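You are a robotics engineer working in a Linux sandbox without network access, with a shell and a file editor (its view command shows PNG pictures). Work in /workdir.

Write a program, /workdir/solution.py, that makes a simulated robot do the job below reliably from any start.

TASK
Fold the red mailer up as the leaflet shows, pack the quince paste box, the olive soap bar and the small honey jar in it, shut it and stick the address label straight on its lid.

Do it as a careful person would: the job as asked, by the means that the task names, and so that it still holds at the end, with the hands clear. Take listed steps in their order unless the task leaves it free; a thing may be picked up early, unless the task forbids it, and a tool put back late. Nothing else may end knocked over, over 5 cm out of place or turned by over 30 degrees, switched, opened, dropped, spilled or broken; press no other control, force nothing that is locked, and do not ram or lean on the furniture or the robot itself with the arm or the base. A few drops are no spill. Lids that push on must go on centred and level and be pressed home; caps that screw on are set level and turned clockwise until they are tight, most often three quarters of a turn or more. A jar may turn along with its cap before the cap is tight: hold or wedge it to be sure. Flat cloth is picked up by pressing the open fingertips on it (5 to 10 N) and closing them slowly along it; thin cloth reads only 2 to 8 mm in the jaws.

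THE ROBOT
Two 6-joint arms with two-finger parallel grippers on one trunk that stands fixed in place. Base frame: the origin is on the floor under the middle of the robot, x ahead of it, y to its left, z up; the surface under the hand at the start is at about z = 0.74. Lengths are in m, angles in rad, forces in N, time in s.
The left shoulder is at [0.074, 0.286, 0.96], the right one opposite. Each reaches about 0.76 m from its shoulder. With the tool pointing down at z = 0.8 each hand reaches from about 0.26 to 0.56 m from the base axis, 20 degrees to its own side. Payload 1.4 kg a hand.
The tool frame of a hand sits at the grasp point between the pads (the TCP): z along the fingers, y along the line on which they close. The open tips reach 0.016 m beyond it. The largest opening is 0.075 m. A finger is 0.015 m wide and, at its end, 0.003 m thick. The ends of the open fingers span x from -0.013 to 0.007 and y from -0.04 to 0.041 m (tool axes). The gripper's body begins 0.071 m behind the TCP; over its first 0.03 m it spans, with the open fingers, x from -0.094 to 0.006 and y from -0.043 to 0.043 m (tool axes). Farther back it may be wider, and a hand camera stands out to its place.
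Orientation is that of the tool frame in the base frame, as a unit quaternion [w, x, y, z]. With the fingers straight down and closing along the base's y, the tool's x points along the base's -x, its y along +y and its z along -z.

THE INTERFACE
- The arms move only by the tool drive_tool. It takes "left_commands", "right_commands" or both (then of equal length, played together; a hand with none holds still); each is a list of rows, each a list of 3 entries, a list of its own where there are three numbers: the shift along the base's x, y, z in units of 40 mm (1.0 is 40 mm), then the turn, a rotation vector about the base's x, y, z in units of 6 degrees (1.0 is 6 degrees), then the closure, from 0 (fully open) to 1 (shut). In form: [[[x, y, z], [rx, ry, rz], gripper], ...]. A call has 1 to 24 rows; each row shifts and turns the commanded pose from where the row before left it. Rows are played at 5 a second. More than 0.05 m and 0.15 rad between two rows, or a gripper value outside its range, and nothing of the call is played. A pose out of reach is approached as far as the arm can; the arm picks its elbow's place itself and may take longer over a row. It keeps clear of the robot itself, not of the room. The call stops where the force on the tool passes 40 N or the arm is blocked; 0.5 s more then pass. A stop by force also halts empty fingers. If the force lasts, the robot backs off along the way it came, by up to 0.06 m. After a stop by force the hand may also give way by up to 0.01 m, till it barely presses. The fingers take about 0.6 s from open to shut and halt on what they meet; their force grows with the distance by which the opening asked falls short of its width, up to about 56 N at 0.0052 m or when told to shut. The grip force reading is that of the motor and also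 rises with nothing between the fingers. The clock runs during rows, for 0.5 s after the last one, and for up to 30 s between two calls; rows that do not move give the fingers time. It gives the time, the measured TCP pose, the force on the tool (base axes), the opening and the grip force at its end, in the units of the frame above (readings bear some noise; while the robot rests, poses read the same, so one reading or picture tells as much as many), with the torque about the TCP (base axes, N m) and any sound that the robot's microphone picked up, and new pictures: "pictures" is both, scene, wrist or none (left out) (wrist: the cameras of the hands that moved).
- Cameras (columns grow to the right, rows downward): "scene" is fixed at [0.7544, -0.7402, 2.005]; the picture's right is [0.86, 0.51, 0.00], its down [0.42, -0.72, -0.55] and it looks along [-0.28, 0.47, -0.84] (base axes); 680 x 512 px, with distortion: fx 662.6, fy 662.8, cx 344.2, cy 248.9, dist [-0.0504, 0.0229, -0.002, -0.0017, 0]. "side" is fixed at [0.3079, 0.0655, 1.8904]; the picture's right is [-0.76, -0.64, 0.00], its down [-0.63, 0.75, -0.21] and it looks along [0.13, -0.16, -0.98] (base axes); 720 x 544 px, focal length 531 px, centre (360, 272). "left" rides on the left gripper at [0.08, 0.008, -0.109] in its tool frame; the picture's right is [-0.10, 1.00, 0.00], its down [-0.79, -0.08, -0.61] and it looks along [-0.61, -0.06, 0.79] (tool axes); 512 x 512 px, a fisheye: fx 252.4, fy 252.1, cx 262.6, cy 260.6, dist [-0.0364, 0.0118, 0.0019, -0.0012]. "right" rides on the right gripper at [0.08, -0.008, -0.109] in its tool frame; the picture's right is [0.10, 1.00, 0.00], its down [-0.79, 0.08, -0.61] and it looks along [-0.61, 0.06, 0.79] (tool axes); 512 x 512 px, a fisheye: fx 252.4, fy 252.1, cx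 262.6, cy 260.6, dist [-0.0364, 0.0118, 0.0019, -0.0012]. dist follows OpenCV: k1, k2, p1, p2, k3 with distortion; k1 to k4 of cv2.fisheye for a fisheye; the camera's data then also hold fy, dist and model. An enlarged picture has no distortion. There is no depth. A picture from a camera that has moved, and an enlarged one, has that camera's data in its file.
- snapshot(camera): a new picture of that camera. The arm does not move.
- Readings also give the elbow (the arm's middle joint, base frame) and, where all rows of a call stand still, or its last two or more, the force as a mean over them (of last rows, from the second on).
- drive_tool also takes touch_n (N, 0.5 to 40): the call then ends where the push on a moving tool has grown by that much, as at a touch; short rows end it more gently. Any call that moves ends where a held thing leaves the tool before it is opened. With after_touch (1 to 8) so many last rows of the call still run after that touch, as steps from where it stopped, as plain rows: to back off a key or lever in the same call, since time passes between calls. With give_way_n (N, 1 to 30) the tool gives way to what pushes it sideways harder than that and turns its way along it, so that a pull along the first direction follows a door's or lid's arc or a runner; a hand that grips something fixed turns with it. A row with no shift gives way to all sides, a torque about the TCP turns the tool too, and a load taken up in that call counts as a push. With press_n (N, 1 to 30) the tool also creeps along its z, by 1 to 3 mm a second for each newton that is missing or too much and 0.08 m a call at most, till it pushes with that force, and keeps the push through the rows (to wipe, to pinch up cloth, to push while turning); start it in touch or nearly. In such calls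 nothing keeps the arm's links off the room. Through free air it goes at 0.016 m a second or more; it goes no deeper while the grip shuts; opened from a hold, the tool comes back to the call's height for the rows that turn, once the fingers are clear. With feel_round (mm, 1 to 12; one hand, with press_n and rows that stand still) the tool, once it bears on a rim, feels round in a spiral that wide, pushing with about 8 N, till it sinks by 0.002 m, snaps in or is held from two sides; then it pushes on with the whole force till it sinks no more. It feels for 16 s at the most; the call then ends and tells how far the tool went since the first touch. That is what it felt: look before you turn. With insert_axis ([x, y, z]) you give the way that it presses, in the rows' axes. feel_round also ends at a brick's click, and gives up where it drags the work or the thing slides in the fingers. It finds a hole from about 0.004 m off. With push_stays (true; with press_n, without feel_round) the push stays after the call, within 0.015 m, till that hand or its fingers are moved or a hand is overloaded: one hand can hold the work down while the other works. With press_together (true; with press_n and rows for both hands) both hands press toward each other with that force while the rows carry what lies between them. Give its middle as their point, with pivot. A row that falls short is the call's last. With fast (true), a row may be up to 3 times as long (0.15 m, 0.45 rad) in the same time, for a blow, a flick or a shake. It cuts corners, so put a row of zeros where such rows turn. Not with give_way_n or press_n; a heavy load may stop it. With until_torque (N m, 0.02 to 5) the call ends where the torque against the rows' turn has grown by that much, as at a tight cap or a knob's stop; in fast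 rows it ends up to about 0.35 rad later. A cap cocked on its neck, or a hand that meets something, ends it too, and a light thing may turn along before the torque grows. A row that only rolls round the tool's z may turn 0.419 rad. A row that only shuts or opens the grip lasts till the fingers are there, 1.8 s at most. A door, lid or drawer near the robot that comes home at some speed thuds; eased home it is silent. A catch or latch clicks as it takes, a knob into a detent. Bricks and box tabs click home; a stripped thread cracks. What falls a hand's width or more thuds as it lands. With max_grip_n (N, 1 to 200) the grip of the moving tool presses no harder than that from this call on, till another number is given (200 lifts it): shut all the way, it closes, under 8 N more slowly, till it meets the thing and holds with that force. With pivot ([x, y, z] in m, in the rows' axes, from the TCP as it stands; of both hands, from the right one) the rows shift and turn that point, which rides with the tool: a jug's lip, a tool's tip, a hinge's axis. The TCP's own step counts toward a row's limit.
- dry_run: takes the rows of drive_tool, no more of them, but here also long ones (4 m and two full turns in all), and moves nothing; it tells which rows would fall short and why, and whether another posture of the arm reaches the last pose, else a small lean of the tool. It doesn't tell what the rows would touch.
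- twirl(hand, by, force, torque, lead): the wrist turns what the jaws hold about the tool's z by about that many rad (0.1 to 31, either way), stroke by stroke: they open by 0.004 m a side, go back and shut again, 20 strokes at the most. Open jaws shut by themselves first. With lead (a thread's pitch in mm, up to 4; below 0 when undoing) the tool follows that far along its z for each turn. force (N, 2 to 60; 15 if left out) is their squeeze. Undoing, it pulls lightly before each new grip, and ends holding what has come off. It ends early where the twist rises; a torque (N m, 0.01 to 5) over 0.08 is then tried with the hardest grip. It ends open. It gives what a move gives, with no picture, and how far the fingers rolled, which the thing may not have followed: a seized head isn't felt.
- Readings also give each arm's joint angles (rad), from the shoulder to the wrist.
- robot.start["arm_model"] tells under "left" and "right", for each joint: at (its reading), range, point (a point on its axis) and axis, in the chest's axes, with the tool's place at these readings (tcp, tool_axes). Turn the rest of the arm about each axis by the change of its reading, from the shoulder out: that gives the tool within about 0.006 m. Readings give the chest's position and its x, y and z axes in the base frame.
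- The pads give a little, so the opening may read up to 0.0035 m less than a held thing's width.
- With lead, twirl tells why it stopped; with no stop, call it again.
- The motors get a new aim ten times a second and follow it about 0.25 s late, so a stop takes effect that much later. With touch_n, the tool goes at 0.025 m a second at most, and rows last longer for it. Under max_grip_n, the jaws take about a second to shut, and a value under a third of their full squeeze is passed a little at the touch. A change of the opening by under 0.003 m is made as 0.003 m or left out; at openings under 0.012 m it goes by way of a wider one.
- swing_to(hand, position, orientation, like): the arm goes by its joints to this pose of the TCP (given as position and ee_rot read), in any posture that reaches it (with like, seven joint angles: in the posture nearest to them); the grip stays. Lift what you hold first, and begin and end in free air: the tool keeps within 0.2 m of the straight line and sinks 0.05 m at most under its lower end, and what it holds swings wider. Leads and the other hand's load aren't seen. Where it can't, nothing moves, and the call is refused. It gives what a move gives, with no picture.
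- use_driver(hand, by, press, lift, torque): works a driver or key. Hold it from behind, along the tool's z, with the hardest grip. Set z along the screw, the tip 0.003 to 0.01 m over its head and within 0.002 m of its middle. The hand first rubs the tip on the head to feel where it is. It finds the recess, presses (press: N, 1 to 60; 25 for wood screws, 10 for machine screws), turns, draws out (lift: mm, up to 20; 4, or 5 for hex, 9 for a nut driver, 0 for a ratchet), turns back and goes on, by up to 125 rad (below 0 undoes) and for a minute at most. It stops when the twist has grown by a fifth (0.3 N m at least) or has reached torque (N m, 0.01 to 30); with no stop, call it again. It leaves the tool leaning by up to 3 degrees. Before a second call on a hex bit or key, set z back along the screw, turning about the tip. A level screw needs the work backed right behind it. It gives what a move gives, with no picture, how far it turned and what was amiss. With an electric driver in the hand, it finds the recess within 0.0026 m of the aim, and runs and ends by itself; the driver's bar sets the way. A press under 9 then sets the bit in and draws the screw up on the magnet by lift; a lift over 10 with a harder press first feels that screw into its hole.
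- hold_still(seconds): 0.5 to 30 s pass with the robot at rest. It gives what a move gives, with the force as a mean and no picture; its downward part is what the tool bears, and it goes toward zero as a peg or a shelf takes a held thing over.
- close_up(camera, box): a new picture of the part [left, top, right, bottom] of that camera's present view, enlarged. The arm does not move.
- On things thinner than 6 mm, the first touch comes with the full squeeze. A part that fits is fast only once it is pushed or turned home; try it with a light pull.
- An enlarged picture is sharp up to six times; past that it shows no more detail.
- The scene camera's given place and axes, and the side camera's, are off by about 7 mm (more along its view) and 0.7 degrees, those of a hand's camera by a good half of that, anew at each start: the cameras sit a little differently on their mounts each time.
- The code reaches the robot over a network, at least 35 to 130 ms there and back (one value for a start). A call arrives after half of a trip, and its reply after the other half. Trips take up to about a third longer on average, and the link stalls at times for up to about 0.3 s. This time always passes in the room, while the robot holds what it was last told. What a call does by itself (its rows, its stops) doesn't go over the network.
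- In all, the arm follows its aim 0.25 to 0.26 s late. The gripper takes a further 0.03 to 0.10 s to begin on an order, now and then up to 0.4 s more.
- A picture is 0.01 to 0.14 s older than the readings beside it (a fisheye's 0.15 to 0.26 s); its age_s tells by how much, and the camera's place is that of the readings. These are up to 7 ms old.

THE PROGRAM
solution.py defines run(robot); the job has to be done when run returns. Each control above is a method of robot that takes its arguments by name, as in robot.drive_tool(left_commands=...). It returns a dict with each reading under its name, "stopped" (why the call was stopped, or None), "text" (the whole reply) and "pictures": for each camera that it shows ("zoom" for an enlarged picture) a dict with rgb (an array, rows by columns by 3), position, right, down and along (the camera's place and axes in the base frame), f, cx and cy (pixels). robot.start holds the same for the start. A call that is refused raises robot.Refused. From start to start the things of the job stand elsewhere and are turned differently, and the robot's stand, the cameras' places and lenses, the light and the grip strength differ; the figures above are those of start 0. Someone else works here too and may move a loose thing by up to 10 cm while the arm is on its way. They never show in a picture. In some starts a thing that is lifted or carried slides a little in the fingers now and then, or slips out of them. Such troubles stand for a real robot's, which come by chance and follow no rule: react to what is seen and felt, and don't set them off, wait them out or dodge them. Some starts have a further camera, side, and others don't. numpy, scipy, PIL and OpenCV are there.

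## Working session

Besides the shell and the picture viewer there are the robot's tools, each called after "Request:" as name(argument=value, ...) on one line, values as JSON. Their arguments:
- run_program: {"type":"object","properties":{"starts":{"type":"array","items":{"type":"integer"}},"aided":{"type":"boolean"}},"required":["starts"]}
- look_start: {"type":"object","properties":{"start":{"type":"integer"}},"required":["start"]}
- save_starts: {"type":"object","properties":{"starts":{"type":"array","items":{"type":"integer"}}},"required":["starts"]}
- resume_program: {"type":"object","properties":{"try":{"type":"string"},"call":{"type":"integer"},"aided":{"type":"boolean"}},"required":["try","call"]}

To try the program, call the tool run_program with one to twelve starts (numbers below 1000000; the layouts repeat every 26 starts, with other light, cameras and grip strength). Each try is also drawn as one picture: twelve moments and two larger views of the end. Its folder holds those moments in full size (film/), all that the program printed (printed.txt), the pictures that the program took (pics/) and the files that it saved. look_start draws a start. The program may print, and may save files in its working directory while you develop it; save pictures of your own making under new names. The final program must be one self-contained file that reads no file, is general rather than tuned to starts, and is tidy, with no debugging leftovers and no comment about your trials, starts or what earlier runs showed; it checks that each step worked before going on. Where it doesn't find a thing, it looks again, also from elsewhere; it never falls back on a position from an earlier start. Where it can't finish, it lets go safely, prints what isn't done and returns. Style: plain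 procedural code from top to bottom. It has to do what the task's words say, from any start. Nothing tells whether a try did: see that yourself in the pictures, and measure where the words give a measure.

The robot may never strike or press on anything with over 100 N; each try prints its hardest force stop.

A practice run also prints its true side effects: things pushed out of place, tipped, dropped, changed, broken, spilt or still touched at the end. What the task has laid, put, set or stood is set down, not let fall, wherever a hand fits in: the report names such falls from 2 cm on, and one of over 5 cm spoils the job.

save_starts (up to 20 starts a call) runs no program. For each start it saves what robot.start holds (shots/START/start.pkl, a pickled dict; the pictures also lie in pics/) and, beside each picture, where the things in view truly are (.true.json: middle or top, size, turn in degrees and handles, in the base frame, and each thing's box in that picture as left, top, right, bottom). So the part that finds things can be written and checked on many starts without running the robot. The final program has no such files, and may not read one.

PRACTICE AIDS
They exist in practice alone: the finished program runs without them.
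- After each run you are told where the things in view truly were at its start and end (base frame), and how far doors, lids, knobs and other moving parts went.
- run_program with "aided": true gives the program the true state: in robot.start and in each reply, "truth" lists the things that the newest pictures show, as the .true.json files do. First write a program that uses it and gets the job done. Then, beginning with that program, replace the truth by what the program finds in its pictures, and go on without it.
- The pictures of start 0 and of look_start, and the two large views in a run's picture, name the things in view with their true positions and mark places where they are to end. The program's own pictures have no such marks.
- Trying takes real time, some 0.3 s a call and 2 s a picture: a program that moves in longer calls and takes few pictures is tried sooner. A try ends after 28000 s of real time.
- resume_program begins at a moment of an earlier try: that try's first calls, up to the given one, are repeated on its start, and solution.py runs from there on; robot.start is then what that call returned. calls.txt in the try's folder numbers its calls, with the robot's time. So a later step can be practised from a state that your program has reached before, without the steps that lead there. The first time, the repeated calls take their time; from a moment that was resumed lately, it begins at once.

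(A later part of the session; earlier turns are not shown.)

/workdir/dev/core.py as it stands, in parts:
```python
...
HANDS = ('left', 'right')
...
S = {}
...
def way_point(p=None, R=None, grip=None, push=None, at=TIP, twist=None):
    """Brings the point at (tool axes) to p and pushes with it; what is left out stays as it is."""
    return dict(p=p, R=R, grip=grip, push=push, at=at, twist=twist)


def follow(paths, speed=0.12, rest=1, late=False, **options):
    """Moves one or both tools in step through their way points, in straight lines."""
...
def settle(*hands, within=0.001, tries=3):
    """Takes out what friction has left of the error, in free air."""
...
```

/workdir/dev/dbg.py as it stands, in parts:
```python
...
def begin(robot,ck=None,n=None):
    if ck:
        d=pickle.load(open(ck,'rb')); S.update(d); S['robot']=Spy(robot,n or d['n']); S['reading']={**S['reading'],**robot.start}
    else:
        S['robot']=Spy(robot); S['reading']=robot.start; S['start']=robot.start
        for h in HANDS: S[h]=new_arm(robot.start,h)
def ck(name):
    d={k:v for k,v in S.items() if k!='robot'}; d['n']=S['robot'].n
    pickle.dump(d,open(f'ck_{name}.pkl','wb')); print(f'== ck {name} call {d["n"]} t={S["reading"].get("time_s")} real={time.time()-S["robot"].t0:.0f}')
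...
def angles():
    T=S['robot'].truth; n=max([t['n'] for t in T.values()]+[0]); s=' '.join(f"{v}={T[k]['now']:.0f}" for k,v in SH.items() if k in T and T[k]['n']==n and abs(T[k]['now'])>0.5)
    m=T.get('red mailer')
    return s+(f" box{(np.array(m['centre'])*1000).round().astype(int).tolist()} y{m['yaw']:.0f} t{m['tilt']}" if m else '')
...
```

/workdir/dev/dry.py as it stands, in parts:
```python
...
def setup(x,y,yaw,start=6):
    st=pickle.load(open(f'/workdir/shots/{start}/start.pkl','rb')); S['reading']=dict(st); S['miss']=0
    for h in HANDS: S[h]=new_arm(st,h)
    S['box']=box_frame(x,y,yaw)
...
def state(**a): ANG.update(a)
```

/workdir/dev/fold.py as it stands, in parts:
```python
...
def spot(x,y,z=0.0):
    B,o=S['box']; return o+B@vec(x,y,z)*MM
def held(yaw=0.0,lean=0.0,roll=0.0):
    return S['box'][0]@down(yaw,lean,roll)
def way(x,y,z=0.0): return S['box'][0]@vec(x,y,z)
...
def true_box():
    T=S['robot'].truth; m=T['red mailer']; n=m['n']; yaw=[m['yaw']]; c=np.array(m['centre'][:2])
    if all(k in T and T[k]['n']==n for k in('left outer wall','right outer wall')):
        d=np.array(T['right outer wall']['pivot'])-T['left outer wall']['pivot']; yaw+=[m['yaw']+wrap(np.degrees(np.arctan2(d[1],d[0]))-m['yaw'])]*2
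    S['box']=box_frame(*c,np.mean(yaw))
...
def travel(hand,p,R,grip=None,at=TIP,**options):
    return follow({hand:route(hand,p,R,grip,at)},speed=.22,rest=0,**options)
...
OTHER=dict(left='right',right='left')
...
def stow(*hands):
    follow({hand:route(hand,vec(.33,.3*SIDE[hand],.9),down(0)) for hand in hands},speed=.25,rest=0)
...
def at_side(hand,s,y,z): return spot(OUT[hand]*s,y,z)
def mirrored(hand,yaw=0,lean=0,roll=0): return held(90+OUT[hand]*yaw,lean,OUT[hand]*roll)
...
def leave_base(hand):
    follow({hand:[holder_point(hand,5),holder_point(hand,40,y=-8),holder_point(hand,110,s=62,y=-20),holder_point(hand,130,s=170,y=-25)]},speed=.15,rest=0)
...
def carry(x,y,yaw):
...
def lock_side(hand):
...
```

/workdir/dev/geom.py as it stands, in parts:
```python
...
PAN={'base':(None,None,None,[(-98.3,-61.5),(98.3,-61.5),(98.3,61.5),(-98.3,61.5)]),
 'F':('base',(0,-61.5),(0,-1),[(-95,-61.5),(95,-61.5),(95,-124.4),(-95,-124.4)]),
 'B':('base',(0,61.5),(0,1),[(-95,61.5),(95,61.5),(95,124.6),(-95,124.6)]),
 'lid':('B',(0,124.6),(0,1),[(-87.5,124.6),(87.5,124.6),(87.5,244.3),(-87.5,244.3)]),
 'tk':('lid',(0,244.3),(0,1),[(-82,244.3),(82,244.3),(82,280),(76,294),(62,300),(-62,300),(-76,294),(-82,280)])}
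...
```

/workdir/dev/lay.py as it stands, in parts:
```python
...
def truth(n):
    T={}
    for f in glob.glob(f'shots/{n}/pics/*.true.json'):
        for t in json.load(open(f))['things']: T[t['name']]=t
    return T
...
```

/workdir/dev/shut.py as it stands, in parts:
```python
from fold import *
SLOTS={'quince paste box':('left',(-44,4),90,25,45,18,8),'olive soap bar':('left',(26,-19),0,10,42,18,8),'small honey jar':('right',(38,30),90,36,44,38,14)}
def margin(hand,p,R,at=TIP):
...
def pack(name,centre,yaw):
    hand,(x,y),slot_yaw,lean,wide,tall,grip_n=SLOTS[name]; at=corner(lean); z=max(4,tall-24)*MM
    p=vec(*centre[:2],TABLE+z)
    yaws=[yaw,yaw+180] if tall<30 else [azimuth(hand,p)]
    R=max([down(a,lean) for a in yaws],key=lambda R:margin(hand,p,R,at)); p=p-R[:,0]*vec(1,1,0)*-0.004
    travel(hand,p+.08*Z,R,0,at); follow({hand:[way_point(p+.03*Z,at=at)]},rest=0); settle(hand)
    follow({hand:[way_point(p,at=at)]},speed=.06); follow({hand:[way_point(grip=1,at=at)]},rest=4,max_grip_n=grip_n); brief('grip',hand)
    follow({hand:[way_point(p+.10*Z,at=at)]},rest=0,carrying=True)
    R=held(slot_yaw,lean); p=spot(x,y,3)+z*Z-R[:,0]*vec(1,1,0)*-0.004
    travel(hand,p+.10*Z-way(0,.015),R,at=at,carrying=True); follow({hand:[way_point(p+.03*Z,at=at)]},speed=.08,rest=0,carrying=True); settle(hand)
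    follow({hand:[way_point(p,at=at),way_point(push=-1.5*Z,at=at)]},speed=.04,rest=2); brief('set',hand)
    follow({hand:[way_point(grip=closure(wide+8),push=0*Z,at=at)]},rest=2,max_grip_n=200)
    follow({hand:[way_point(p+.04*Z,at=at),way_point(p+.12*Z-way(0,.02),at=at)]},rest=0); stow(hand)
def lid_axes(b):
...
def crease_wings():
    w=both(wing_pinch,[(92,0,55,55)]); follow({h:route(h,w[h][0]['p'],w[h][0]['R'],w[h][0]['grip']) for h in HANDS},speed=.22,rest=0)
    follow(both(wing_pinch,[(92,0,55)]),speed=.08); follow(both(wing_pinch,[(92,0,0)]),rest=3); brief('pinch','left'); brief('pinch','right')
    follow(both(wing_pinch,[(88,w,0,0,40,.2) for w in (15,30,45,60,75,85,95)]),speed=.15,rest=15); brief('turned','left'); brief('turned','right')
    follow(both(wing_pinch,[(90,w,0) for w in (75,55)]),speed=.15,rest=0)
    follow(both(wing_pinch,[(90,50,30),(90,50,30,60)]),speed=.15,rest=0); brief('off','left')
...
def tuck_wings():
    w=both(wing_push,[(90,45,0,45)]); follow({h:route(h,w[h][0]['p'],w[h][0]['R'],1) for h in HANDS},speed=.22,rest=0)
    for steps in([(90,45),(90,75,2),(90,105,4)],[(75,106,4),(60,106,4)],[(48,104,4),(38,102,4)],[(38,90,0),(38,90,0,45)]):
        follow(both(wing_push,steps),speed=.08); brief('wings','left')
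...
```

```bash
cd /workdir; cat > solution.py <<'EOF'
import sys
sys.path.insert(0,'/workdir/dev')
from fold import *
@main
def run(robot):
    begin(robot,'/workdir/runs/058_start6/ck_h.pkl'); true_box()
    lock_side('left'); ck('i')
    travel('left',at_side('left',200,-25,130),mirrored('left',0,20,10),1)
    leave_base('right'); stow(*HANDS); true_box(); ck('j')
    S['robot'].hold_still(seconds=5); print(angles())
    S['robot'].snapshot(camera='scene')
EOF
cat dev/dry.py; cat dev/geom.py; cat dev/d2.py
```

```text
"""offline dry run: plays step functions on an ideal robot and reports clearances to the panels"""
import sys; sys.path.insert(0,'/workdir/dev')
import core, fold, geom, pickle
from fold import *
from geom import frames, pdist, PAN
F2=geom.FING[::5]; B2=geom.BODY[::3]
WR=np.vstack([geom.hull_cloud([(-44+35*np.cos(a),35*np.sin(a),z) for a in np.arange(8)*np.pi/4 for z in(-190,-230)],12)])
ANG={}; LIM=[15]; SKIP=set(); rec={h:[] for h in HANDS}; _order=core.order
def order(arm,goal,push,twist):
    q=_order(arm,goal,push,twist); rec[arm['hand']].append((arm['aim'].copy(),S['miss'])); S['miss']=0; return q
def send(orders,grips,**o):
    B,org=S['box']; T=frames(ANG); import traceback; fr=[f for f in traceback.extract_stack()[:-1] if f.name not in('follow','move','travel','<module>')]
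    tag=f'{fr[-1].name}:{fr[-1].lineno}' if fr else 'top'
    for h in orders:
        arm=S[h]; worst={}; n=len(rec[h])
        for i,(q,miss) in enumerate(rec[h]):
            p,R=true_chain(arm,q)[:2]; w=75*(1-grips[h][min(i,len(grips[h])-1)])
            C=np.vstack([F2+[0,w/2,0],F2*[1,-1,1]-[0,w/2,0],B2,WR]); P=((C*MM@R.T+p-org)@B)/MM
            vals={k:pdist(P,k,T)[0] for k in PAN if k not in SKIP and k!='base'}; vals={k:(d.min(),C[d.argmin()]) for k,d in vals.items()}
            cam=p+R@vec(.08,0,-.115)
            vals['arms']=(clearance(h,q)/MM-8,None); vals['miss']=(LIM[0]-(miss>1e-3)*(LIM[0]+miss/MM),None)
            if cam[2]<.94: vals['cam']=(cam[0]/MM-195,None)
            for k,(d,c) in vals.items():
                if d<LIM[0] and d<worst.get(k,(99,))[0]: worst[k]=d,i,c
        print(f'{tag} {h[0]} n{n}',' '.join(f"{k}={d:.0f}#{i}"+('' if c is None else '@'+','.join(str(int(x)) for x in c)) for k,(d,i,c) in worst.items()))
        rec[h].clear(); arm['sent']=orders[h][-1]; arm['grip']=grips[h][-1]
        q=np.zeros(7); q[JOINTS]=arm['aim']; S['reading'][h+'_joint angles']=q
core.order=order; core.send=send
for name in('true_box','brief','settle','sb'): setattr(fold,name,lambda *a,**k:None)
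fold.angles=lambda:''
def setup(x,y,yaw,start=6):
    st=pickle.load(open(f'/workdir/shots/{start}/start.pkl','rb')); S['reading']=dict(st); S['miss']=0
    for h in HANDS: S[h]=new_arm(st,h)
    S['box']=box_frame(x,y,yaw)
def put(hand,p,R,grip=1,at=TIP):
    arm=S[hand]; q=reach(hand,p,R,at); arm.update(aim=q,sent=q,goal=(p-R@at,R),grip=grip); r=np.zeros(7); r[JOINTS]=q; S['reading'][hand+'_joint angles']=r
def state(**a): ANG.update(a)
"""offline: hand cloud against box panels (box frame, mm)"""
import numpy as np, cv2
from core import *
from scipy.spatial import ConvexHull
def mir(p): return [(-x,y) for x,y in p]
EAR=[(95,66),(147.5,66),(151.5,70),(151.5,106.5),(127.6,119.7),(95,122)]
WING=[(87,127),(96,128.8),(116,142.7),(130,160.3),(140.3,177.5),(140.3,218.2),(87,237)]
# name: parent, hinge point, outward dir, polygon (flat coords)
PAN={'base':(None,None,None,[(-98.3,-61.5),(98.3,-61.5),(98.3,61.5),(-98.3,61.5)]),
 'F':('base',(0,-61.5),(0,-1),[(-95,-61.5),(95,-61.5),(95,-124.4),(-95,-124.4)]),
 'B':('base',(0,61.5),(0,1),[(-95,61.5),(95,61.5),(95,124.6),(-95,124.6)]),
 'lid':('B',(0,124.6),(0,1),[(-87.5,124.6),(87.5,124.6),(87.5,244.3),(-87.5,244.3)]),
 'tk':('lid',(0,244.3),(0,1),[(-82,244.3),(82,244.3),(82,280),(76,294),(62,300),(-62,300),(-76,294),(-82,280)])}
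for s,a,A in((1,'r','R'),(-1,'l','L')):
    m=lambda P,e=1:[(s*x,e*y) for x,y in P]
    PAN[a+'f']=('F',(s*95,0),(s,0),m(EAR,-1)); PAN[a+'b']=('B',(s*95,0),(s,0),m(EAR)); PAN[a+'w']=('lid',(s*87,0),(s,0),m(WING))
    PAN[A+'O']=('base',(s*98.3,0),(s,0),m([(98.3,-62.4),(161.3,-62.4),(161.3,62.4),(98.3,62.4)]))
    PAN[A+'T']=(A+'O',(s*161.3,0),(s,0),m([(161.3,-58.4),(168,-58.4),(168,58.4),(161.3,58.4)]))
    PAN[A+'I']=(A+'T',(s*168,0),(s,0),m([(168,-58.4),(228.3,-55),(231.5,-43),(231.5,43),(228.3,55),(168,58.4)]))
def frames(ang):
    T={'base':(np.eye(3),np.zeros(3))}
    for k,(par,h,u,_) in PAN.items():
        if par:
            R0,t0=T[par]; r=about(np.cross([*u,0],Z),ang.get(k,0)); h=vec(*h,1.5); T[k]=R0@r,t0+R0@(h-r@h)
    return T
def hull_cloud(V,step=2.0):
    V=np.array(V,float); H=ConvexHull(V); P=[]
    for a,b,c in V[H.simplices]:
        n=int(max(np.linalg.norm(a-b),np.linalg.norm(a-c),np.linalg.norm(b-c))/step)+1
        i,j=np.mgrid[:n+1,:n+1].reshape(2,-1); k=i+j<=n; P.append(a+np.outer(i[k]/n,b-a)+np.outer(j[k]/n,c-a))
    P=np.vstack(P); return P[np.unique((P/step*1.5).round().astype(int),axis=0,return_index=True)[1]]
SEC=[(14,-9,6,3),(8,-9,6,4.5),(-40,-60,6,15),(-55,-97,6,20),(-71,-100,6,22)]
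sec=lambda z,a,b,t:[(x,y,z) for x in(a,b) for y in(0,t)]
FING=np.vstack([hull_cloud(sec(*SEC[i])+sec(*SEC[i+1]),1.5 if i<2 else 3) for i in range(4)])
BODY=np.vstack([hull_cloud([(x,y,z) for x in(-94,6) for y in(-43,43) for z in(-71,-101)],4),hull_cloud([(x,y,z) for x in(-75,-13) for y in(-31,31) for z in(-101,-190)],6),
   hull_cloud([(x,y,z) for x in(62,100) for y in(-22,22) for z in(-100,-140)],5),hull_cloud([(x,y,z) for x in(-13,80) for y in(-8,8) for z in(-140,-150)],6)])
def cloud(w=0): return np.vstack([FING+[0,w/2,0],FING*[1,-1,1]-[0,w/2,0],BODY])
def pdist(P,k,T):
    R,t=T[k]; q=(P-t)@R; poly=np.array(PAN[k][3],float); c=poly.mean(0); d=np.full(len(q),-1e9)
    for a,b in zip(poly,np.roll(poly,-1,0)):
        n=unit([b[1]-a[1],a[0]-b[0]]); n=n*np.sign(n@(a-c)); d=np.maximum(d,(q[:,:2]-a)@n)
    e=abs(q[:,2]-1.5)-1.5
    return np.where((d<0)&(e<0),np.maximum(d,e),np.hypot(np.maximum(d,0),np.maximum(e,0))),q
def placed(wp,w=None):
    """way point (base frame = box frame at identity) -> cloud in mm"""
    w=75*(1-wp['grip']) if w is None else w; C=cloud(w); return (C-wp['at']*1000)@wp['R'].T+(wp['p']-[0,0,TABLE])*1000,C
def near(wp,ang,lim=8,skip=()):
    P,C=placed(wp); T=frames(ang); out=[]
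    for k in PAN:
        if k in skip: continue
        d,q=pdist(P,k,T); i=d.argmin()
        if d[i]<lim: out.append(f'{k}:{d[i]:.0f}@{C[i].round().astype(int).tolist()}'.replace(' ',''))
    if P[:,2].min()<lim: out.append(f'table:{P[:,2].min():.0f}')
    return ' '.join(out)
def between(a,b,t):
    R=turn(t*turn_of(b['R']@a['R'].T))@a['R']; pa=a['p']+a['R']@(b['at']-a['at'])
    return dict(p=pa+t*(b['p']-pa),R=R,at=b['at'],grip=a['grip']+t*(b['grip']-a['grip']))
def draw(items,out,views=((0,0),(90,0),(0,90)),K=1.3,c=(60,20,70),size=330):
    rows=[]
    for wps,ang in items:
        T=frames(ang); row=[]
        for az,el in views:
            V=about(X,el)@about(Z,-az); im=np.full((size,size,3),255,np.uint8)
            px=lambda P:((((P-c)@V.T)[:,[0,2]]*[K,-K])+size/2).round().astype(np.int32)
            for wp in wps:
                P,_=placed(wp); u=px(P); u=u[(u>=0).all(1)&(u<size).all(1)]; im[u[:,1],u[:,0]]=(150,150,150)
            for k in PAN:
                R,t=T[k]; cv2.polylines(im,[px(np.c_[PAN[k][3],np.full(len(PAN[k][3]),1.5)]@R.T+t)],True,(0,0,220),1,cv2.LINE_AA)
            row.append(np.pad(im,((1,1),(1,1),(0,0))))
        rows.append(np.vstack(row))
    cv2.imwrite(out,np.hstack(rows))
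import pickle, fold
def setup(x=.46,y=.12,yaw=-90):
    st6=pickle.load(open('/workdir/shots/6/start.pkl','rb'))
    for h in HANDS: S[h]=new_arm(st6,h)
    S['C']=fold.box_frame(x,y,yaw); S['box']=fold.box_frame(0,0,0)
def world(wp):
    B,o=S['C']; return o+B@(wp['p']-[0,0,TABLE]),B@wp['R']
def ik(hand,wp):
    p,R=world(wp); arm=S[hand]; d=p[:2]-arm['points'][0][:2]
    seed=vec(np.arctan2(d[1],d[0])*arm['axes'][0][2],0.5,1.4,1.2,1.57,0)
    return solve_joints(arm,p-R@wp['at'],R,seed)
def arm_ok(hand,wp,other=None):
    q,miss=ik(hand,wp); arm=S[hand]; p,R=world(wp); cam=p+R@(vec(.08,0,-.115)-wp['at'])
    m=np.minimum(q-arm['low'],arm['high']-q); s=f'j{m.argmin()+1}:{np.degrees(m.min()):.0f}' if m.min()<.25 else ''
    if miss>1e-3: s+=f' MISS{miss*1000:.0f}'
    if cam[0]<.22 and cam[2]<.93: s+=f' cam{cam[0]*1000:.0f}'
    if other is not None:
        c=fold.clearance(hand,q,ik(fold.OTHER[hand],other)[0])
        if c<.04: s+=f' arms{c*1000:.0f}'
    return s
from dry import *
import shut
from shut import *
for n in('brief','settle'): setattr(shut,n,lambda *a,**k:None)
setup(.46,.12,-90); state(F=88,B=88,lid=-7,tk=13,lf=90,lb=90,rf=90,rb=90,LO=90,LT=90,LI=90,RO=90,RT=90,RI=90); LIM[0]=12
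stow(*HANDS)
pack('quince paste box',(.555,.309),170); pack('olive soap bar',(.338,.341),68); pack('small honey jar',(.404,-.472),0)
SKIP.update(['lw','rw']); state(lid=2); crease_wings(); SKIP.update(['lid','tk']); tuck_wings()
for x in[(40,13,42,-10,0),(38,70,42,0,0)]: w=tuck_push('left',*x); print(w['p'],w['R'][:,2],w['R']@(w['at']-corner(8))*1000,margin('left',w['p'],w['R'],w['at']))
```

Request:
resume_program(try="058_start6", call=201, aided=true)

```text
start 6: the program ran to its end; ended at 453 s after 15 calls; force stops 0; side effects: none; picture: runs/059_start6/film.png
truly, at the start (base frame, m): red mailer middle [0.38, -0.051, 0.741], turned -84.0 degrees; quince paste box middle [0.555, 0.309, 0.749], turned 170.0 degrees; red mailer inside top [0.384, -0.051, 0.743], turned -84.0 degrees; olive soap bar middle [0.338, 0.341, 0.749], turned 68.0 degrees; small honey jar middle [0.404, -0.472, 0.759], turned -104.0 degrees; address label middle [0.532, -0.446, 0.815], turned -114.0 degrees; red mailer left front ear middle [0.276, 0.062, 0.741], turned to -0.0 degrees (shut 90.0, open 0.0); red mailer right inner wall middle [0.4, -0.249, 0.741], turned to 0.0 degrees (shut 90.0, open 0.0); red mailer right wall top middle [0.397, -0.215, 0.741], turned to 0.0 degrees (shut 90.0, open 0.0); red mailer right outer wall middle [0.393, -0.18, 0.741], turned to 0.0 degrees (shut 90.0, open 0.0); red mailer right front ear middle [0.301, -0.182, 0.741], turned to -0.0 degrees (shut 90.0, open 0.0); red mailer left outer wall middle [0.367, 0.078, 0.741], turned to 0.0 degrees (shut 90.0, open 0.0); red mailer left wall top middle [0.363, 0.113, 0.741], turned to 0.0 degrees (shut 90.0, open 0.0); red mailer left inner wall middle [0.36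, 0.147, 0.741], turned to 0.0 degrees (shut 90.0, open 0.0); red mailer front wall middle [0.288, -0.06, 0.741], turned to 0.0 degrees (shut 90.0, open 0.0); red mailer right back ear middle [0.484, -0.163, 0.741], turned to 0.0 degrees (shut 90.0, open 0.0)
truly, at the end (base frame, m): red mailer middle [0.472, 0.02, 0.741], turned -91.0 degrees; quince paste box middle [0.555, 0.309, 0.749], turned 170.0 degrees; red mailer inside top [0.476, 0.02, 0.743], turned -91.0 degrees; olive soap bar middle [0.338, 0.341, 0.749], turned 68.0 degrees; small honey jar middle [0.404, -0.472, 0.759], turned -104.0 degrees; address label middle [0.532, -0.446, 0.815], turned -114.0 degrees; red mailer left wall top middle [0.474, 0.115, 0.804], turned to 91.4 degrees (shut 90.0, open 0.0); red mailer left outer wall middle [0.474, 0.119, 0.773], turned to 89.6 degrees (shut 90.0, open 0.0); red mailer left inner wall middle [0.474, 0.112, 0.773], turned to 87.9 degrees (shut 90.0, open 0.0); red mailer left lid wing middle [0.544, 0.129, 0.865], turned to 0.0 degrees (shut 90.0, open 0.0); red mailer right wall top middle [0.471, -0.075, 0.804], turned to 92.8 degrees (shut 90.0, open 0.0); red mailer right outer wall middle [0.471, -0.078, 0.773], turned to 89.6 degrees (shut 90.0, open 0.0); red mailer right lid wing middle [0.541, -0.091, 0.865], turned to 0.1 degrees (shut 90.0, open 0.0); red mailer right inner wall middle [0.471, -0.071, 0.773], turned to 86.6 degrees (shut 90.0, open 0.0); red mailer front wall middle [0.411, 0.021, 0.773], turned to 89.3 degrees (shut 90.0, open 0.0); label feeder middle [0.569, -0.462, 0.777], turned -114.0 degrees
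truly, parts that move: red mailer left front ear turns from 90 (shut) to 0 (open) degrees: -0 at the start, -0 to 92.3 on the way, 89.5 at the end; red mailer right inner wall turns from 90 (shut) to 0 (open) degrees: 0 at the start, 0 to 86.6 on the way, 86.6 at the end; red mailer right wall top turns from 90 (shut) to 0 (open) degrees: 0 at the start, 0 to 92.8 on the way, 92.8 at the end; red mailer right outer wall turns from 90 (shut) to 0 (open) degrees: 0 at the start, 0 to 89.6 on the way, 89.6 at the end; red mailer right front ear turns from 90 (shut) to 0 (open) degrees: -0 at the start, -0 to 89.5 on the way, 89.5 at the end; red mailer left outer wall turns from 90 (shut) to 0 (open) degrees: 0 at the start, 0 to 90.4 on the way, 89.6 at the end; red mailer left wall top turns from 90 (shut) to 0 (open) degrees: 0 at the start, 0 to 99.4 on the way, 91.4 at the end; red mailer left inner wall turns from 90 (shut) to 0 (open) degrees: 0 at the start, 0 to 106.1 on the way, 87.9 at the end
low [-85  -3   5] e [ 0 -7 -2] w34 F=88 lf=90 rf=90 lb=90 LO=89 LT=98 LI=60 RO=90 RT=93 RI=86 box[470, 21, 741] y-91 t0 
foot [-92   1   9] e [ 2 -3  1] w9 F=88 lf=90 rf=90 lb=90 LO=90 LT=74 LI=106 RO=90 RT=93 RI=86 box[472, 20, 741] y-91 t0 
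up [-94   6  23] e [ 1  1 -2] w15 F=88 lf=90 rf=90 lb=90 LO=90 LT=79 LI=100 RO=90 RT=93 RI=86 box[472, 20, 741] y-91 t0 
full [-94   6  23] e [ 1  1 -2] w9 F=88 lf=90 rf=90 lb=90 LO=90 LT=79 LI=101 RO=90 RT=93 RI=86 box[472, 20, 742] y-91 t0 
drag [-93   1  19] e [ 2 -3 -6] w9 F=88 lf=90 rf=90 lb=90 LO=90 LT=79 LI=101 RO=90 RT=93 RI=86 box[472, 20, 741] y-91 t0 
over [-93   5  81] e [ 0 -2 -2] w0 F=88 lf=90 rf=90 lb=90 LO=90 LT=80 LI=100 RO=90 RT=93 RI=86 box[472, 20, 741] y-91 t0 
  ~~ call 210 heard: click, click
press [-92   0  66] e [ 1 -7 -5] w0 F=89 lf=90 rf=90 lb=90 LO=90 LT=91 LI=88 RO=90 RT=93 RI=87 box[472, 20, 741] y-91 t0 
== ck i call 211 t=440.8 real=27
== ck j call 214 t=446.9 real=31
lf=90 rf=90 lb=90 LO=90 LT=91 LI=88 RO=90 RT=93 box[472, 20, 741] y-91 t0
== ck z call 216 t=446.9 real=35
```

```bash
cd /workdir; ls runs/059_start6 runs/059_start6/pics runs/059_start6/film
```

```text
runs/059_start6:
calls.txt
ck_i.pkl
ck_j.pkl
ck_z.pkl
film
film.png
log.pkl
pics
printed.txt
solution.py

runs/059_start6/film:
00_385s.png
01_385s.png
02_406s.png
03_406s.png
04_427s.png
05_427s.png
06_452s.png
07_452s.png
08_453s.png
09_453s.png
10_453s.png
11_453s.png

runs/059_start6/pics:
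271_scene.json
271_scene.png
```

View /workdir/runs/059_start6/film.png

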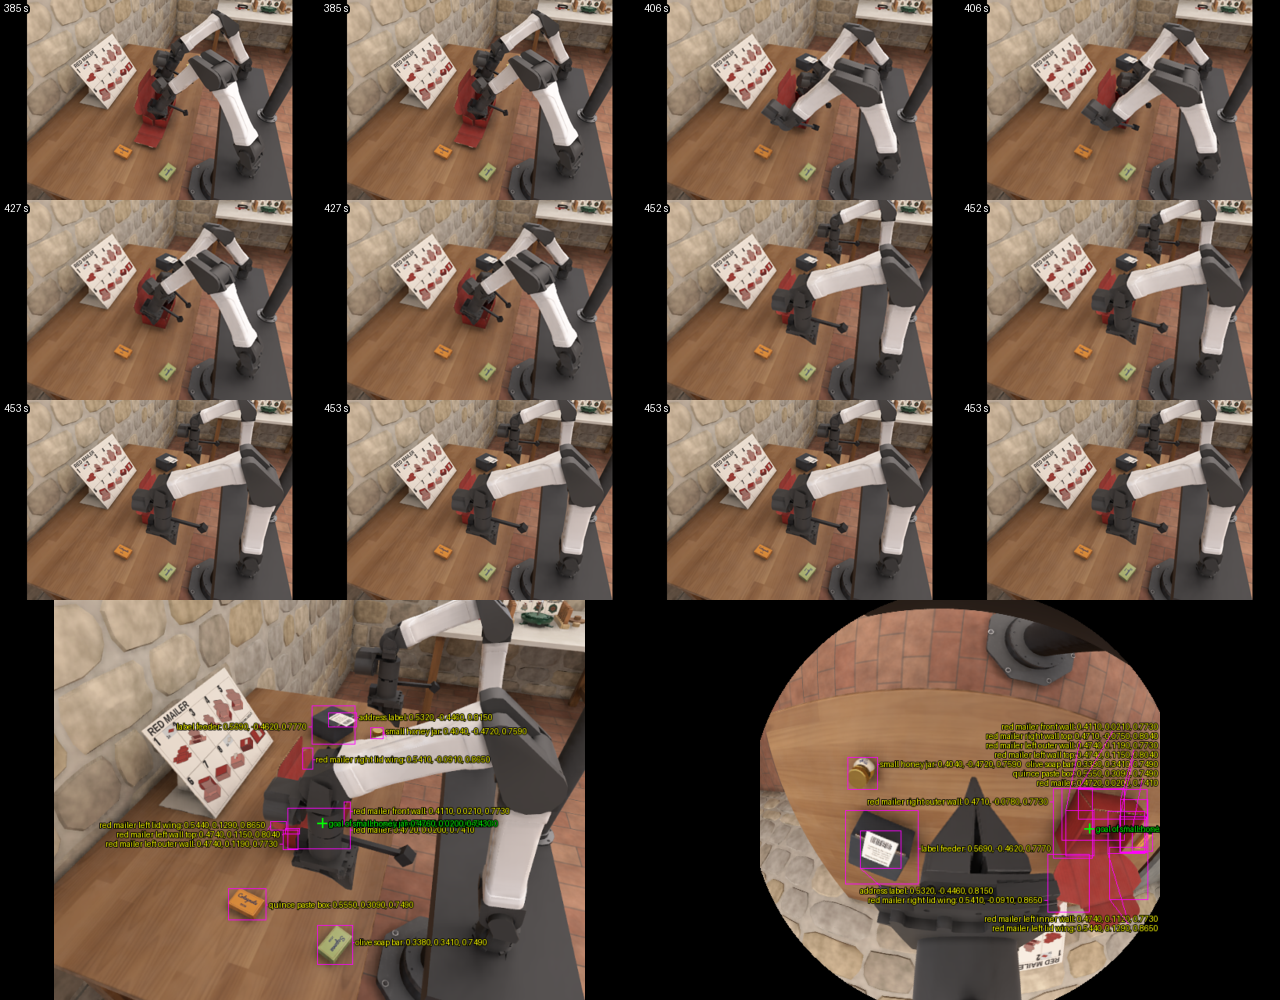

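```bash
cd /workdir/dev; cat d1.py; cat > d3.py <<'EOF'
from dry import *
import shut, sys
from shut import *
for n in('brief','settle'): setattr(shut,n,lambda *a,**k:None)
def tryit(f,*a):
    try: f(*a)
    except Trouble as e: print('TROUBLE',f.__name__,e)
x,y=float(sys.argv[1]),float(sys.argv[2])
setup(x,y,-90); SKIP.update(PAN); LIM[0]=15
stow(*HANDS)
tryit(lift_sides)
for hand in HANDS:
    o=OTHER[hand]; tryit(hold_base,o); tryit(fold_ears,hand); tryit(seat_ears,hand); tryit(roll_side,hand); tryit(lock_side,hand); travel(hand,at_side(hand,200,-25,130),mirrored(hand,0,20,10),1); tryit(leave_base,o)
stow(*HANDS)
tryit(crease_wings); tryit(tuck_wings)
EOF
for p in "0.42 0.03" "0.42 0.12" "0.40 0.10" "0.44 0.10"; do echo "== $p"; python d3.py $p | grep -E "=|TROUBLE" | cut -c1-90 | tr '\n' ';'; echo; done
```

```text
from dry import *
for B,lid in((100,-5),(85,-20)):
    setup(.40,.02,0); state(F=16,B=B,lid=lid,tk=15,lb=-43,rb=-43)
    put('left',spot(0,142,59),held(0,0,-60)); put('right',spot(25,-140,50),held(0,0,45))
    SKIP.add('F'); front_wall(); SKIP.clear()
    state(F=97,lf=-43,rf=-43); carry(.46,.12,-90)
    print()
== 0.42 0.03
fold_ears:153 l n6 cam=-25#5;fold_ears:154 l n18 cam=-24#0;lock_side:247 l n5 arms=10#4;lock_side:247 r n1 arms=10#0;lock_side:248 l n5 arms=10#0;lock_side:249 l n3 arms=13#1;lock_side:250 l n1 arms=13#0;lock_side:251 l n3 arms=13#0;lock_side:252 l n4 arms=13#0;lock_side:254 l n5 arms=11#0;fold_ears:153 r n6 cam=-25#5;fold_ears:154 r n18 cam=-24#1;lock_side:247 r n5 arms=10#4;lock_side:247 l n1 arms=10#0;lock_side:248 r n5 arms=9#0;lock_side:249 r n3 arms=12#0;lock_side:250 r n1 arms=13#0;lock_side:251 r n3 arms=13#0;lock_side:252 r n4 arms=13#0;lock_side:254 r n5 arms=11#0;crease_wings:35 l n19 arms=12#18;crease_wings:35 r n19 arms=12#18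;
== 0.42 0.12
fold_ears:153 l n4 cam=-25#3;fold_ears:154 l n18 cam=-25#0;lock_side:247 l n5 arms=10#4;lock_side:247 r n1 arms=10#0;lock_side:248 l n5 arms=10#0;lock_side:249 l n3 arms=13#1;lock_side:250 l n1 arms=13#0;lock_side:251 l n3 arms=13#0;lock_side:252 l n4 arms=13#0;lock_side:254 l n5 arms=11#0;fold_ears:153 r n6 cam=-25#5;fold_ears:154 r n18 cam=-26#0;lock_side:247 r n5 arms=10#4;lock_side:247 l n1 arms=10#0;lock_side:248 r n5 arms=9#0;lock_side:249 r n3 arms=13#1;lock_side:250 r n1 arms=13#0;lock_side:251 r n3 arms=13#0;lock_side:252 r n4 arms=13#0;lock_side:254 r n5 arms=11#0;crease_wings:35 l n19 arms=12#18;crease_wings:35 r n19 arms=12#18;
== 0.40 0.10
fold_ears:153 l n4 cam=-45#3;fold_ears:154 l n18 cam=-45#0;lock_side:247 l n5 arms=10#4;lock_side:247 r n1 arms=10#0;lock_side:248 l n5 arms=10#0;lock_side:249 l n3 arms=13#1;lock_side:250 l n1 arms=13#0;lock_side:251 l n3 arms=13#0;lock_side:252 l n4 arms=13#0;lock_side:254 l n5 arms=11#0;fold_ears:153 r n6 cam=-45#5;fold_ears:154 r n18 cam=-46#0;lock_side:247 r n5 arms=10#4;lock_side:247 l n1 arms=10#0;lock_side:248 r n5 arms=9#0;lock_side:249 r n3 arms=11#0;lock_side:250 r n1 arms=12#0;lock_side:251 r n3 arms=12#0;lock_side:252 r n4 arms=12#0;lock_side:254 r n5 arms=10#0;crease_wings:35 l n19 arms=12#18;crease_wings:35 r n19 arms=12#18;
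== 0.44 0.10
fold_ears:153 l n4 cam=-5#3;fold_ears:154 l n18 cam=-5#0;lock_side:247 l n5 arms=10#4;lock_side:247 r n1 arms=10#0;lock_side:248 l n5 arms=10#0;lock_side:249 l n3 arms=13#1;lock_side:250 l n1 arms=13#0;lock_side:251 l n3 arms=13#0;lock_side:252 l n4 arms=13#0;lock_side:254 l n5 arms=11#0;fold_ears:153 r n6 cam=-5#5;fold_ears:154 r n18 cam=-5#0;lock_side:247 r n5 arms=10#4;lock_side:247 l n1 arms=10#0;lock_side:248 r n5 arms=9#0;lock_side:249 r n3 arms=13#1;lock_side:250 r n1 arms=13#0;lock_side:251 r n3 arms=13#0;lock_side:252 r n4 arms=13#0;lock_side:254 r n5 arms=11#0;TROUBLE crease_wings unreachable left [506.8 257.4 926.6];
```

```bash
cd /workdir; cat > solution.py <<'EOF'
import sys
sys.path.insert(0,'/workdir/dev')
from shut import *
@main
def run(robot):
    begin(robot,'/workdir/runs/059_start6/ck_j.pkl'); true_box()
    carry(.41,.03,-90); true_box(); print(angles()); ck('k')
    pack('quince paste box',(.555,.309),170); true_box(); pack('olive soap bar',(.338,.341),68); true_box(); pack('small honey jar',(.404,-.472),0); true_box()
    for k in SLOTS:
        t=S['robot'].truth[k]; B,o=S['box']; print(k,B.T@(np.array(t['centre'])-o)*1000,t['yaw'],t['tilt'])
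    ck('l')
    travel('right',spot(0,-30,230),held(90,0),0); S['robot'].snapshot(camera='right'); stow('right')
EOF
```

```text
(no output)
```

Request:
resume_program(try="059_start6", call=214, aided=true)

```text
start 6: the program ran to its end; ended at 564 s after 66 calls; force stops 0; side effects: none; picture: runs/060_start6/film.png
truly, at the start (base frame, m): red mailer middle [0.38, -0.051, 0.741], turned -84.0 degrees; quince paste box middle [0.555, 0.309, 0.749], turned 170.0 degrees; red mailer inside top [0.384, -0.051, 0.743], turned -84.0 degrees; olive soap bar middle [0.338, 0.341, 0.749], turned 68.0 degrees; small honey jar middle [0.404, -0.472, 0.759], turned -104.0 degrees; address label middle [0.532, -0.446, 0.815], turned -114.0 degrees; red mailer left front ear middle [0.276, 0.062, 0.741], turned to -0.0 degrees (shut 90.0, open 0.0); red mailer right inner wall middle [0.4, -0.249, 0.741], turned to 0.0 degrees (shut 90.0, open 0.0); red mailer right wall top middle [0.397, -0.215, 0.741], turned to 0.0 degrees (shut 90.0, open 0.0); red mailer right outer wall middle [0.393, -0.18, 0.741], turned to 0.0 degrees (shut 90.0, open 0.0); red mailer right front ear middle [0.301, -0.182, 0.741], turned to -0.0 degrees (shut 90.0, open 0.0); red mailer left outer wall middle [0.367, 0.078, 0.741], turned to 0.0 degrees (shut 90.0, open 0.0); red mailer left wall top middle [0.363, 0.113, 0.741], turned to 0.0 degrees (shut 90.0, open 0.0); red mailer left inner wall middle [0.36, 0.147, 0.741], turned to 0.0 degrees (shut 90.0, open 0.0); red mailer front wall middle [0.288, -0.06, 0.741], turned to 0.0 degrees (shut 90.0, open 0.0); red mailer right back ear middle [0.484, -0.163, 0.741], turned to 0.0 degrees (shut 90.0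, open 0.0)
truly, at the end (base frame, m): red mailer middle [0.4, -0.04, 0.741], turned -94.0 degrees; quince paste box middle [0.417, 0.08, 0.762], turned 179.0 degrees; red mailer inside top [0.404, -0.04, 0.743], turned -94.0 degrees; olive soap bar middle [0.381, -0.063, 0.752], turned -94.0 degrees; small honey jar middle [0.43, -0.087, 0.762], turned -83.0 degrees; address label middle [0.532, -0.446, 0.815], turned -114.0 degrees; red mailer right lid wing middle [0.462, -0.155, 0.865], turned to 0.1 degrees (shut 90.0, open 0.0); red mailer right wall top middle [0.393, -0.135, 0.804], turned to 92.7 degrees (shut 90.0, open 0.0); red mailer right outer wall middle [0.393, -0.138, 0.773], turned to 89.6 degrees (shut 90.0, open 0.0); red mailer right inner wall middle [0.394, -0.131, 0.773], turned to 86.6 degrees (shut 90.0, open 0.0); red mailer left wall top middle [0.406, 0.055, 0.804], turned to 92.0 degrees (shut 90.0, open 0.0); red mailer left lid wing middle [0.477, 0.065, 0.865], turned to 1.4 degrees (shut 90.0, open 0.0); red mailer left front ear middle [0.372, 0.057, 0.772], turned to 89.5 degrees (shut 90.0, open 0.0); red mailer left outer wall middle [0.406, 0.058, 0.773], turned to 89.6 degrees (shut 90.0, open 0.0); red mailer lid middle [0.47, -0.045, 0.864], turned to -7.3 degrees (shut 90.0, open 0.0); red mailer tuck flap middle [0.475, -0.045, 0.951], turned to 13.1 degrees (shut 90.0, open 0.0)
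truly, parts that move: red mailer left front ear turns from 90 (shut) to 0 (open) degrees: -0 at the start, -0 to 91.5 on the way, 89.5 at the end; red mailer right inner wall turns from 90 (shut) to 0 (open) degrees: 0 at the start, 0 to 86.6 on the way, 86.6 at the end; red mailer right wall top turns from 90 (shut) to 0 (open) degrees: 0 at the start, 0 to 92.8 on the way, 92.7 at the end; red mailer right outer wall turns from 90 (shut) to 0 (open) degrees: 0 at the start, 0 to 89.6 on the way, 89.6 at the end; red mailer right front ear turns from 90 (shut) to 0 (open) degrees: -0 at the start, -0 to -0 on the way, -0 at the end; red mailer left outer wall turns from 90 (shut) to 0 (open) degrees: 0 at the start, 0 to 90.4 on the way, 89.6 at the end; red mailer left wall top turns from 90 (shut) to 0 (open) degrees: 0 at the start, 0 to 99.4 on the way, 92 at the end; red mailer left inner wall turns from 90 (shut) to 0 (open) degrees: 0 at the start, 0 to 106.1 on the way, 87.4 at the end
pinch [ -3 -65  31] e [-3 -3 -2] w3 F=90 B=89 lf=90 LO=90 LT=91 LI=88 RO=90 RT=93 RI=87 lid=-7 box[469, 21, 742] y-91 t0 
turned [  0 -62  33] e [0 0 0] w3 F=90 B=89 lf=90 LO=90 LT=91 LI=88 RO=90 RT=93 RI=87 lid=-7 box[410, 26, 743] y-90 t0 
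F=90 lf=90 LO=90 LT=91 LI=88 RO=90 RT=93 RI=87 box[410, 26, 741] y-90 t0
== ck k call 228 t=471.4 real=27
grip [-285  148    8] e [-2  1  1] w44 B=89 lf=90 LO=90 LT=91 LI=88 RO=90 RT=93 RI=87 box[410, 26, 741] y-90 t0 
set [-40  13  15] e [3 6 4] w41 F=90 B=90 lf=90 LO=90 LT=92 LI=87 RT=93 RI=87 lid=-8 lw=1 box[406, -38, 752] y-94 t6 
grip [-380  -95    4] e [ 0 -2 -1] w42 lf=90 LO=90 LT=92 LI=87 RO=90 RT=93 RI=87 lid=-8 tk=13 box[406, -40, 741] y-94 t0 
set [ 30 -22   8] e [ 0 -3 -1] w42 F=90 B=90 lf=90 LO=90 LT=92 LI=87 RO=90 RT=93 RI=87 lid=-8 box[403, -40, 741] y-94 t0 
grip [429  33  14] e [-3 -5 -5] w36 lf=90 LO=90 LT=92 LI=87 RO=90 RT=93 RI=87 lw=1 box[400, -40, 741] y-94 t0 
set [44 29 17] e [ 6 -4 -5] w36 F=89 B=90 LO=90 LT=92 LI=87 RO=90 RT=93 RI=87 lid=-7 box[400, -40, 741] y-94 t0 
quince paste box [-120.9    8.9   22. ] 179.0 90
olive soap bar [ 24.2 -17.4  12. ] -94.0 0
small honey jar [44.9 33.1 22. ] -83.0 0
== ck l call 280 t=564.0 real=129
  File "solution.py", line 12, in run
    travel('right',spot(0,-30,230),held(90,0),0); S['robot'].snapshot(camera='right'); stow('right')
    ~~~~~~^^^^^^^^^^^^^^^^^^^^^^^^^^^^^^^^^^^^^^
  File "/workdir/dev/fold.py", line 70, in travel
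    return follow({hand:route(hand,p,R,grip,at)},speed=.22,rest=0,**options)
                        ~~~~~^^^^^^^^^^^^^^^^^^
 Trouble('unreachable right [370.1 -38.  970. ]')
== ck z call 280 t=564.0 real=129
```

```bash
cd /workdir; python - <<'EOF'
import re
s=open('dev/shut.py').read()
s=s.replace("""    travel(hand,p+.10*Z-way(0,.015),R,at=at,carrying=True); follow({hand:[way_point(p+.03*Z,at=at)]},speed=.08,rest=0,carrying=True); settle(hand)""",
"""    travel(hand,at_side(hand,225,-35,115),R,at=at,carrying=True)
    follow({hand:[way_point(spot(x,min(y,0)-10,110),at=at)]},speed=.15,rest=0,carrying=True)
    follow({hand:[way_point(p+.06*Z,at=at),way_point(p+.03*Z,at=at)]},speed=.08,rest=0,carrying=True); settle(hand)""")
s=s.replace("""way_point(p+.12*Z-way(0,.02),at=at)]},rest=0); stow(hand)""","""way_point(spot(x,min(y,0)-10,110),at=at),way_point(at_side(hand,225,-35,115),at=at)]},rest=0)""")
s=s.replace("(26,-19)","(26,-21)").replace("(38,30)","(36,27)")
open('dev/shut.py','w').write(s)
EOF
cat > dev/d2.py <<'EOF'
from dry import *
import shut
from shut import *
for n in('brief','settle'): setattr(shut,n,lambda *a,**k:None)
setup(.41,.026,-90); state(F=90,B=90,lid=-7,tk=13,lf=90,lb=90,rf=90,rb=90,LO=90,LT=90,LI=90,RO=90,RT=90,RI=90); LIM[0]=12
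stow(*HANDS)
pack('quince paste box',(.555,.309),170); pack('olive soap bar',(.338,.341),68); pack('small honey jar',(.404,-.472),0)
state(lid=-2); crease_wings(); SKIP.update(['lid','tk','lw','rw']); tuck_wings()
EOF
cd dev; python d2.py | grep =
```

```text
pack:16 l n5 lid=5#4@-97,20,-55
pack:17 l n5 lid=1#3@-97,-20,-55
pack:18 l n1 lid=1#0@-97,-46,-55 lf=7#0@6,43,-46 lb=12#0@-41,38,-24 lw=1#0@-97,46,-55 LO=8#0@0,44,-49 LT=3#0@0,44,-49 LI=2#0@6,43,-46
pack:19 l n13 lid=4#0@-97,-46,-55 lw=4#0@-97,46,-55 LT=8#0@3,38,-27 LI=7#0@4,38,-26
pack:18 l n1 F=-1#0@-2,-40,-41
pack:19 l n16 F=4#0@2,-36,-25
pack:16 r n5 tk=6#2@-97,20,-55 lid=6#4@-97,-20,-55
pack:17 r n5 lid=2#3@-97,20,-55
pack:18 r n1 lid=2#0@-97,46,-55 rw=5#0@-97,-46,-55 RI=11#0@6,-43,-46
pack:19 r n13 lid=5#0@-97,46,-55 rw=7#0@-97,-46,-55 tk=12#1@-98,-46,-60
crease_wings:36 l n1 lw=-1#0@-9,-1,11
crease_wings:36 r n1 rw=-1#0@-9,1,11
crease_wings:37 l n19 lw=-1#0@-4,2,8 arms=11#18
crease_wings:37 r n19 rw=-1#0@-6,-2,8 arms=11#18
crease_wings:39 l n3 lw=12#0@-17,21,0
crease_wings:39 r n3 rw=12#0@-17,-21,0
```

```bash
cd /workdir; sed -i "s/(-44,4),90,25/(-43,4),90,32/; s/(26,-21)/(26,-18)/; s/(36,27),90,36/(36,28),90,40/" dev/shut.py; (cd dev; python d2.py | grep = | grep pack); cat > solution.py <<'EOF'
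import sys
sys.path.insert(0,'/workdir/dev')
from shut import *
@main
def run(robot):
    begin(robot,'/workdir/runs/060_start6/ck_k.pkl'); true_box()
    pack('quince paste box',(.555,.309),170); true_box(); pack('olive soap bar',(.338,.341),68); true_box(); pack('small honey jar',(.404,-.472),0); true_box()
    for k in SLOTS:
        t=S['robot'].truth[k]; B,o=S['box']; print(k,B.T@(np.array(t['centre'])-o)*1000,t['yaw'],t['tilt'])
    ck('l')
    crease_wings(); true_box(); ck('m'); tuck_wings(); ck('n')
EOF
```

```text
pack:18 l n1 lf=7#0@6,43,-46 LO=8#0@3,45,-55 LT=3#0@3,45,-55 LI=2#0@0,45,-51
pack:19 l n13 LT=8#0@6,40,-34 LI=7#0@6,40,-34
pack:18 l n1 F=1#0@0,-41,-43
pack:19 l n16 F=7#0@2,-36,-25
pack:17 r n5 lid=9#3@-97,20,-55
pack:18 r n1 lid=9#0@-97,46,-55 rw=10#0@-97,-46,-55 RT=12#0@3,-45,-55 RI=11#0@6,-43,-46
pack:19 r n13 lid=12#0@-97,46,-55
```

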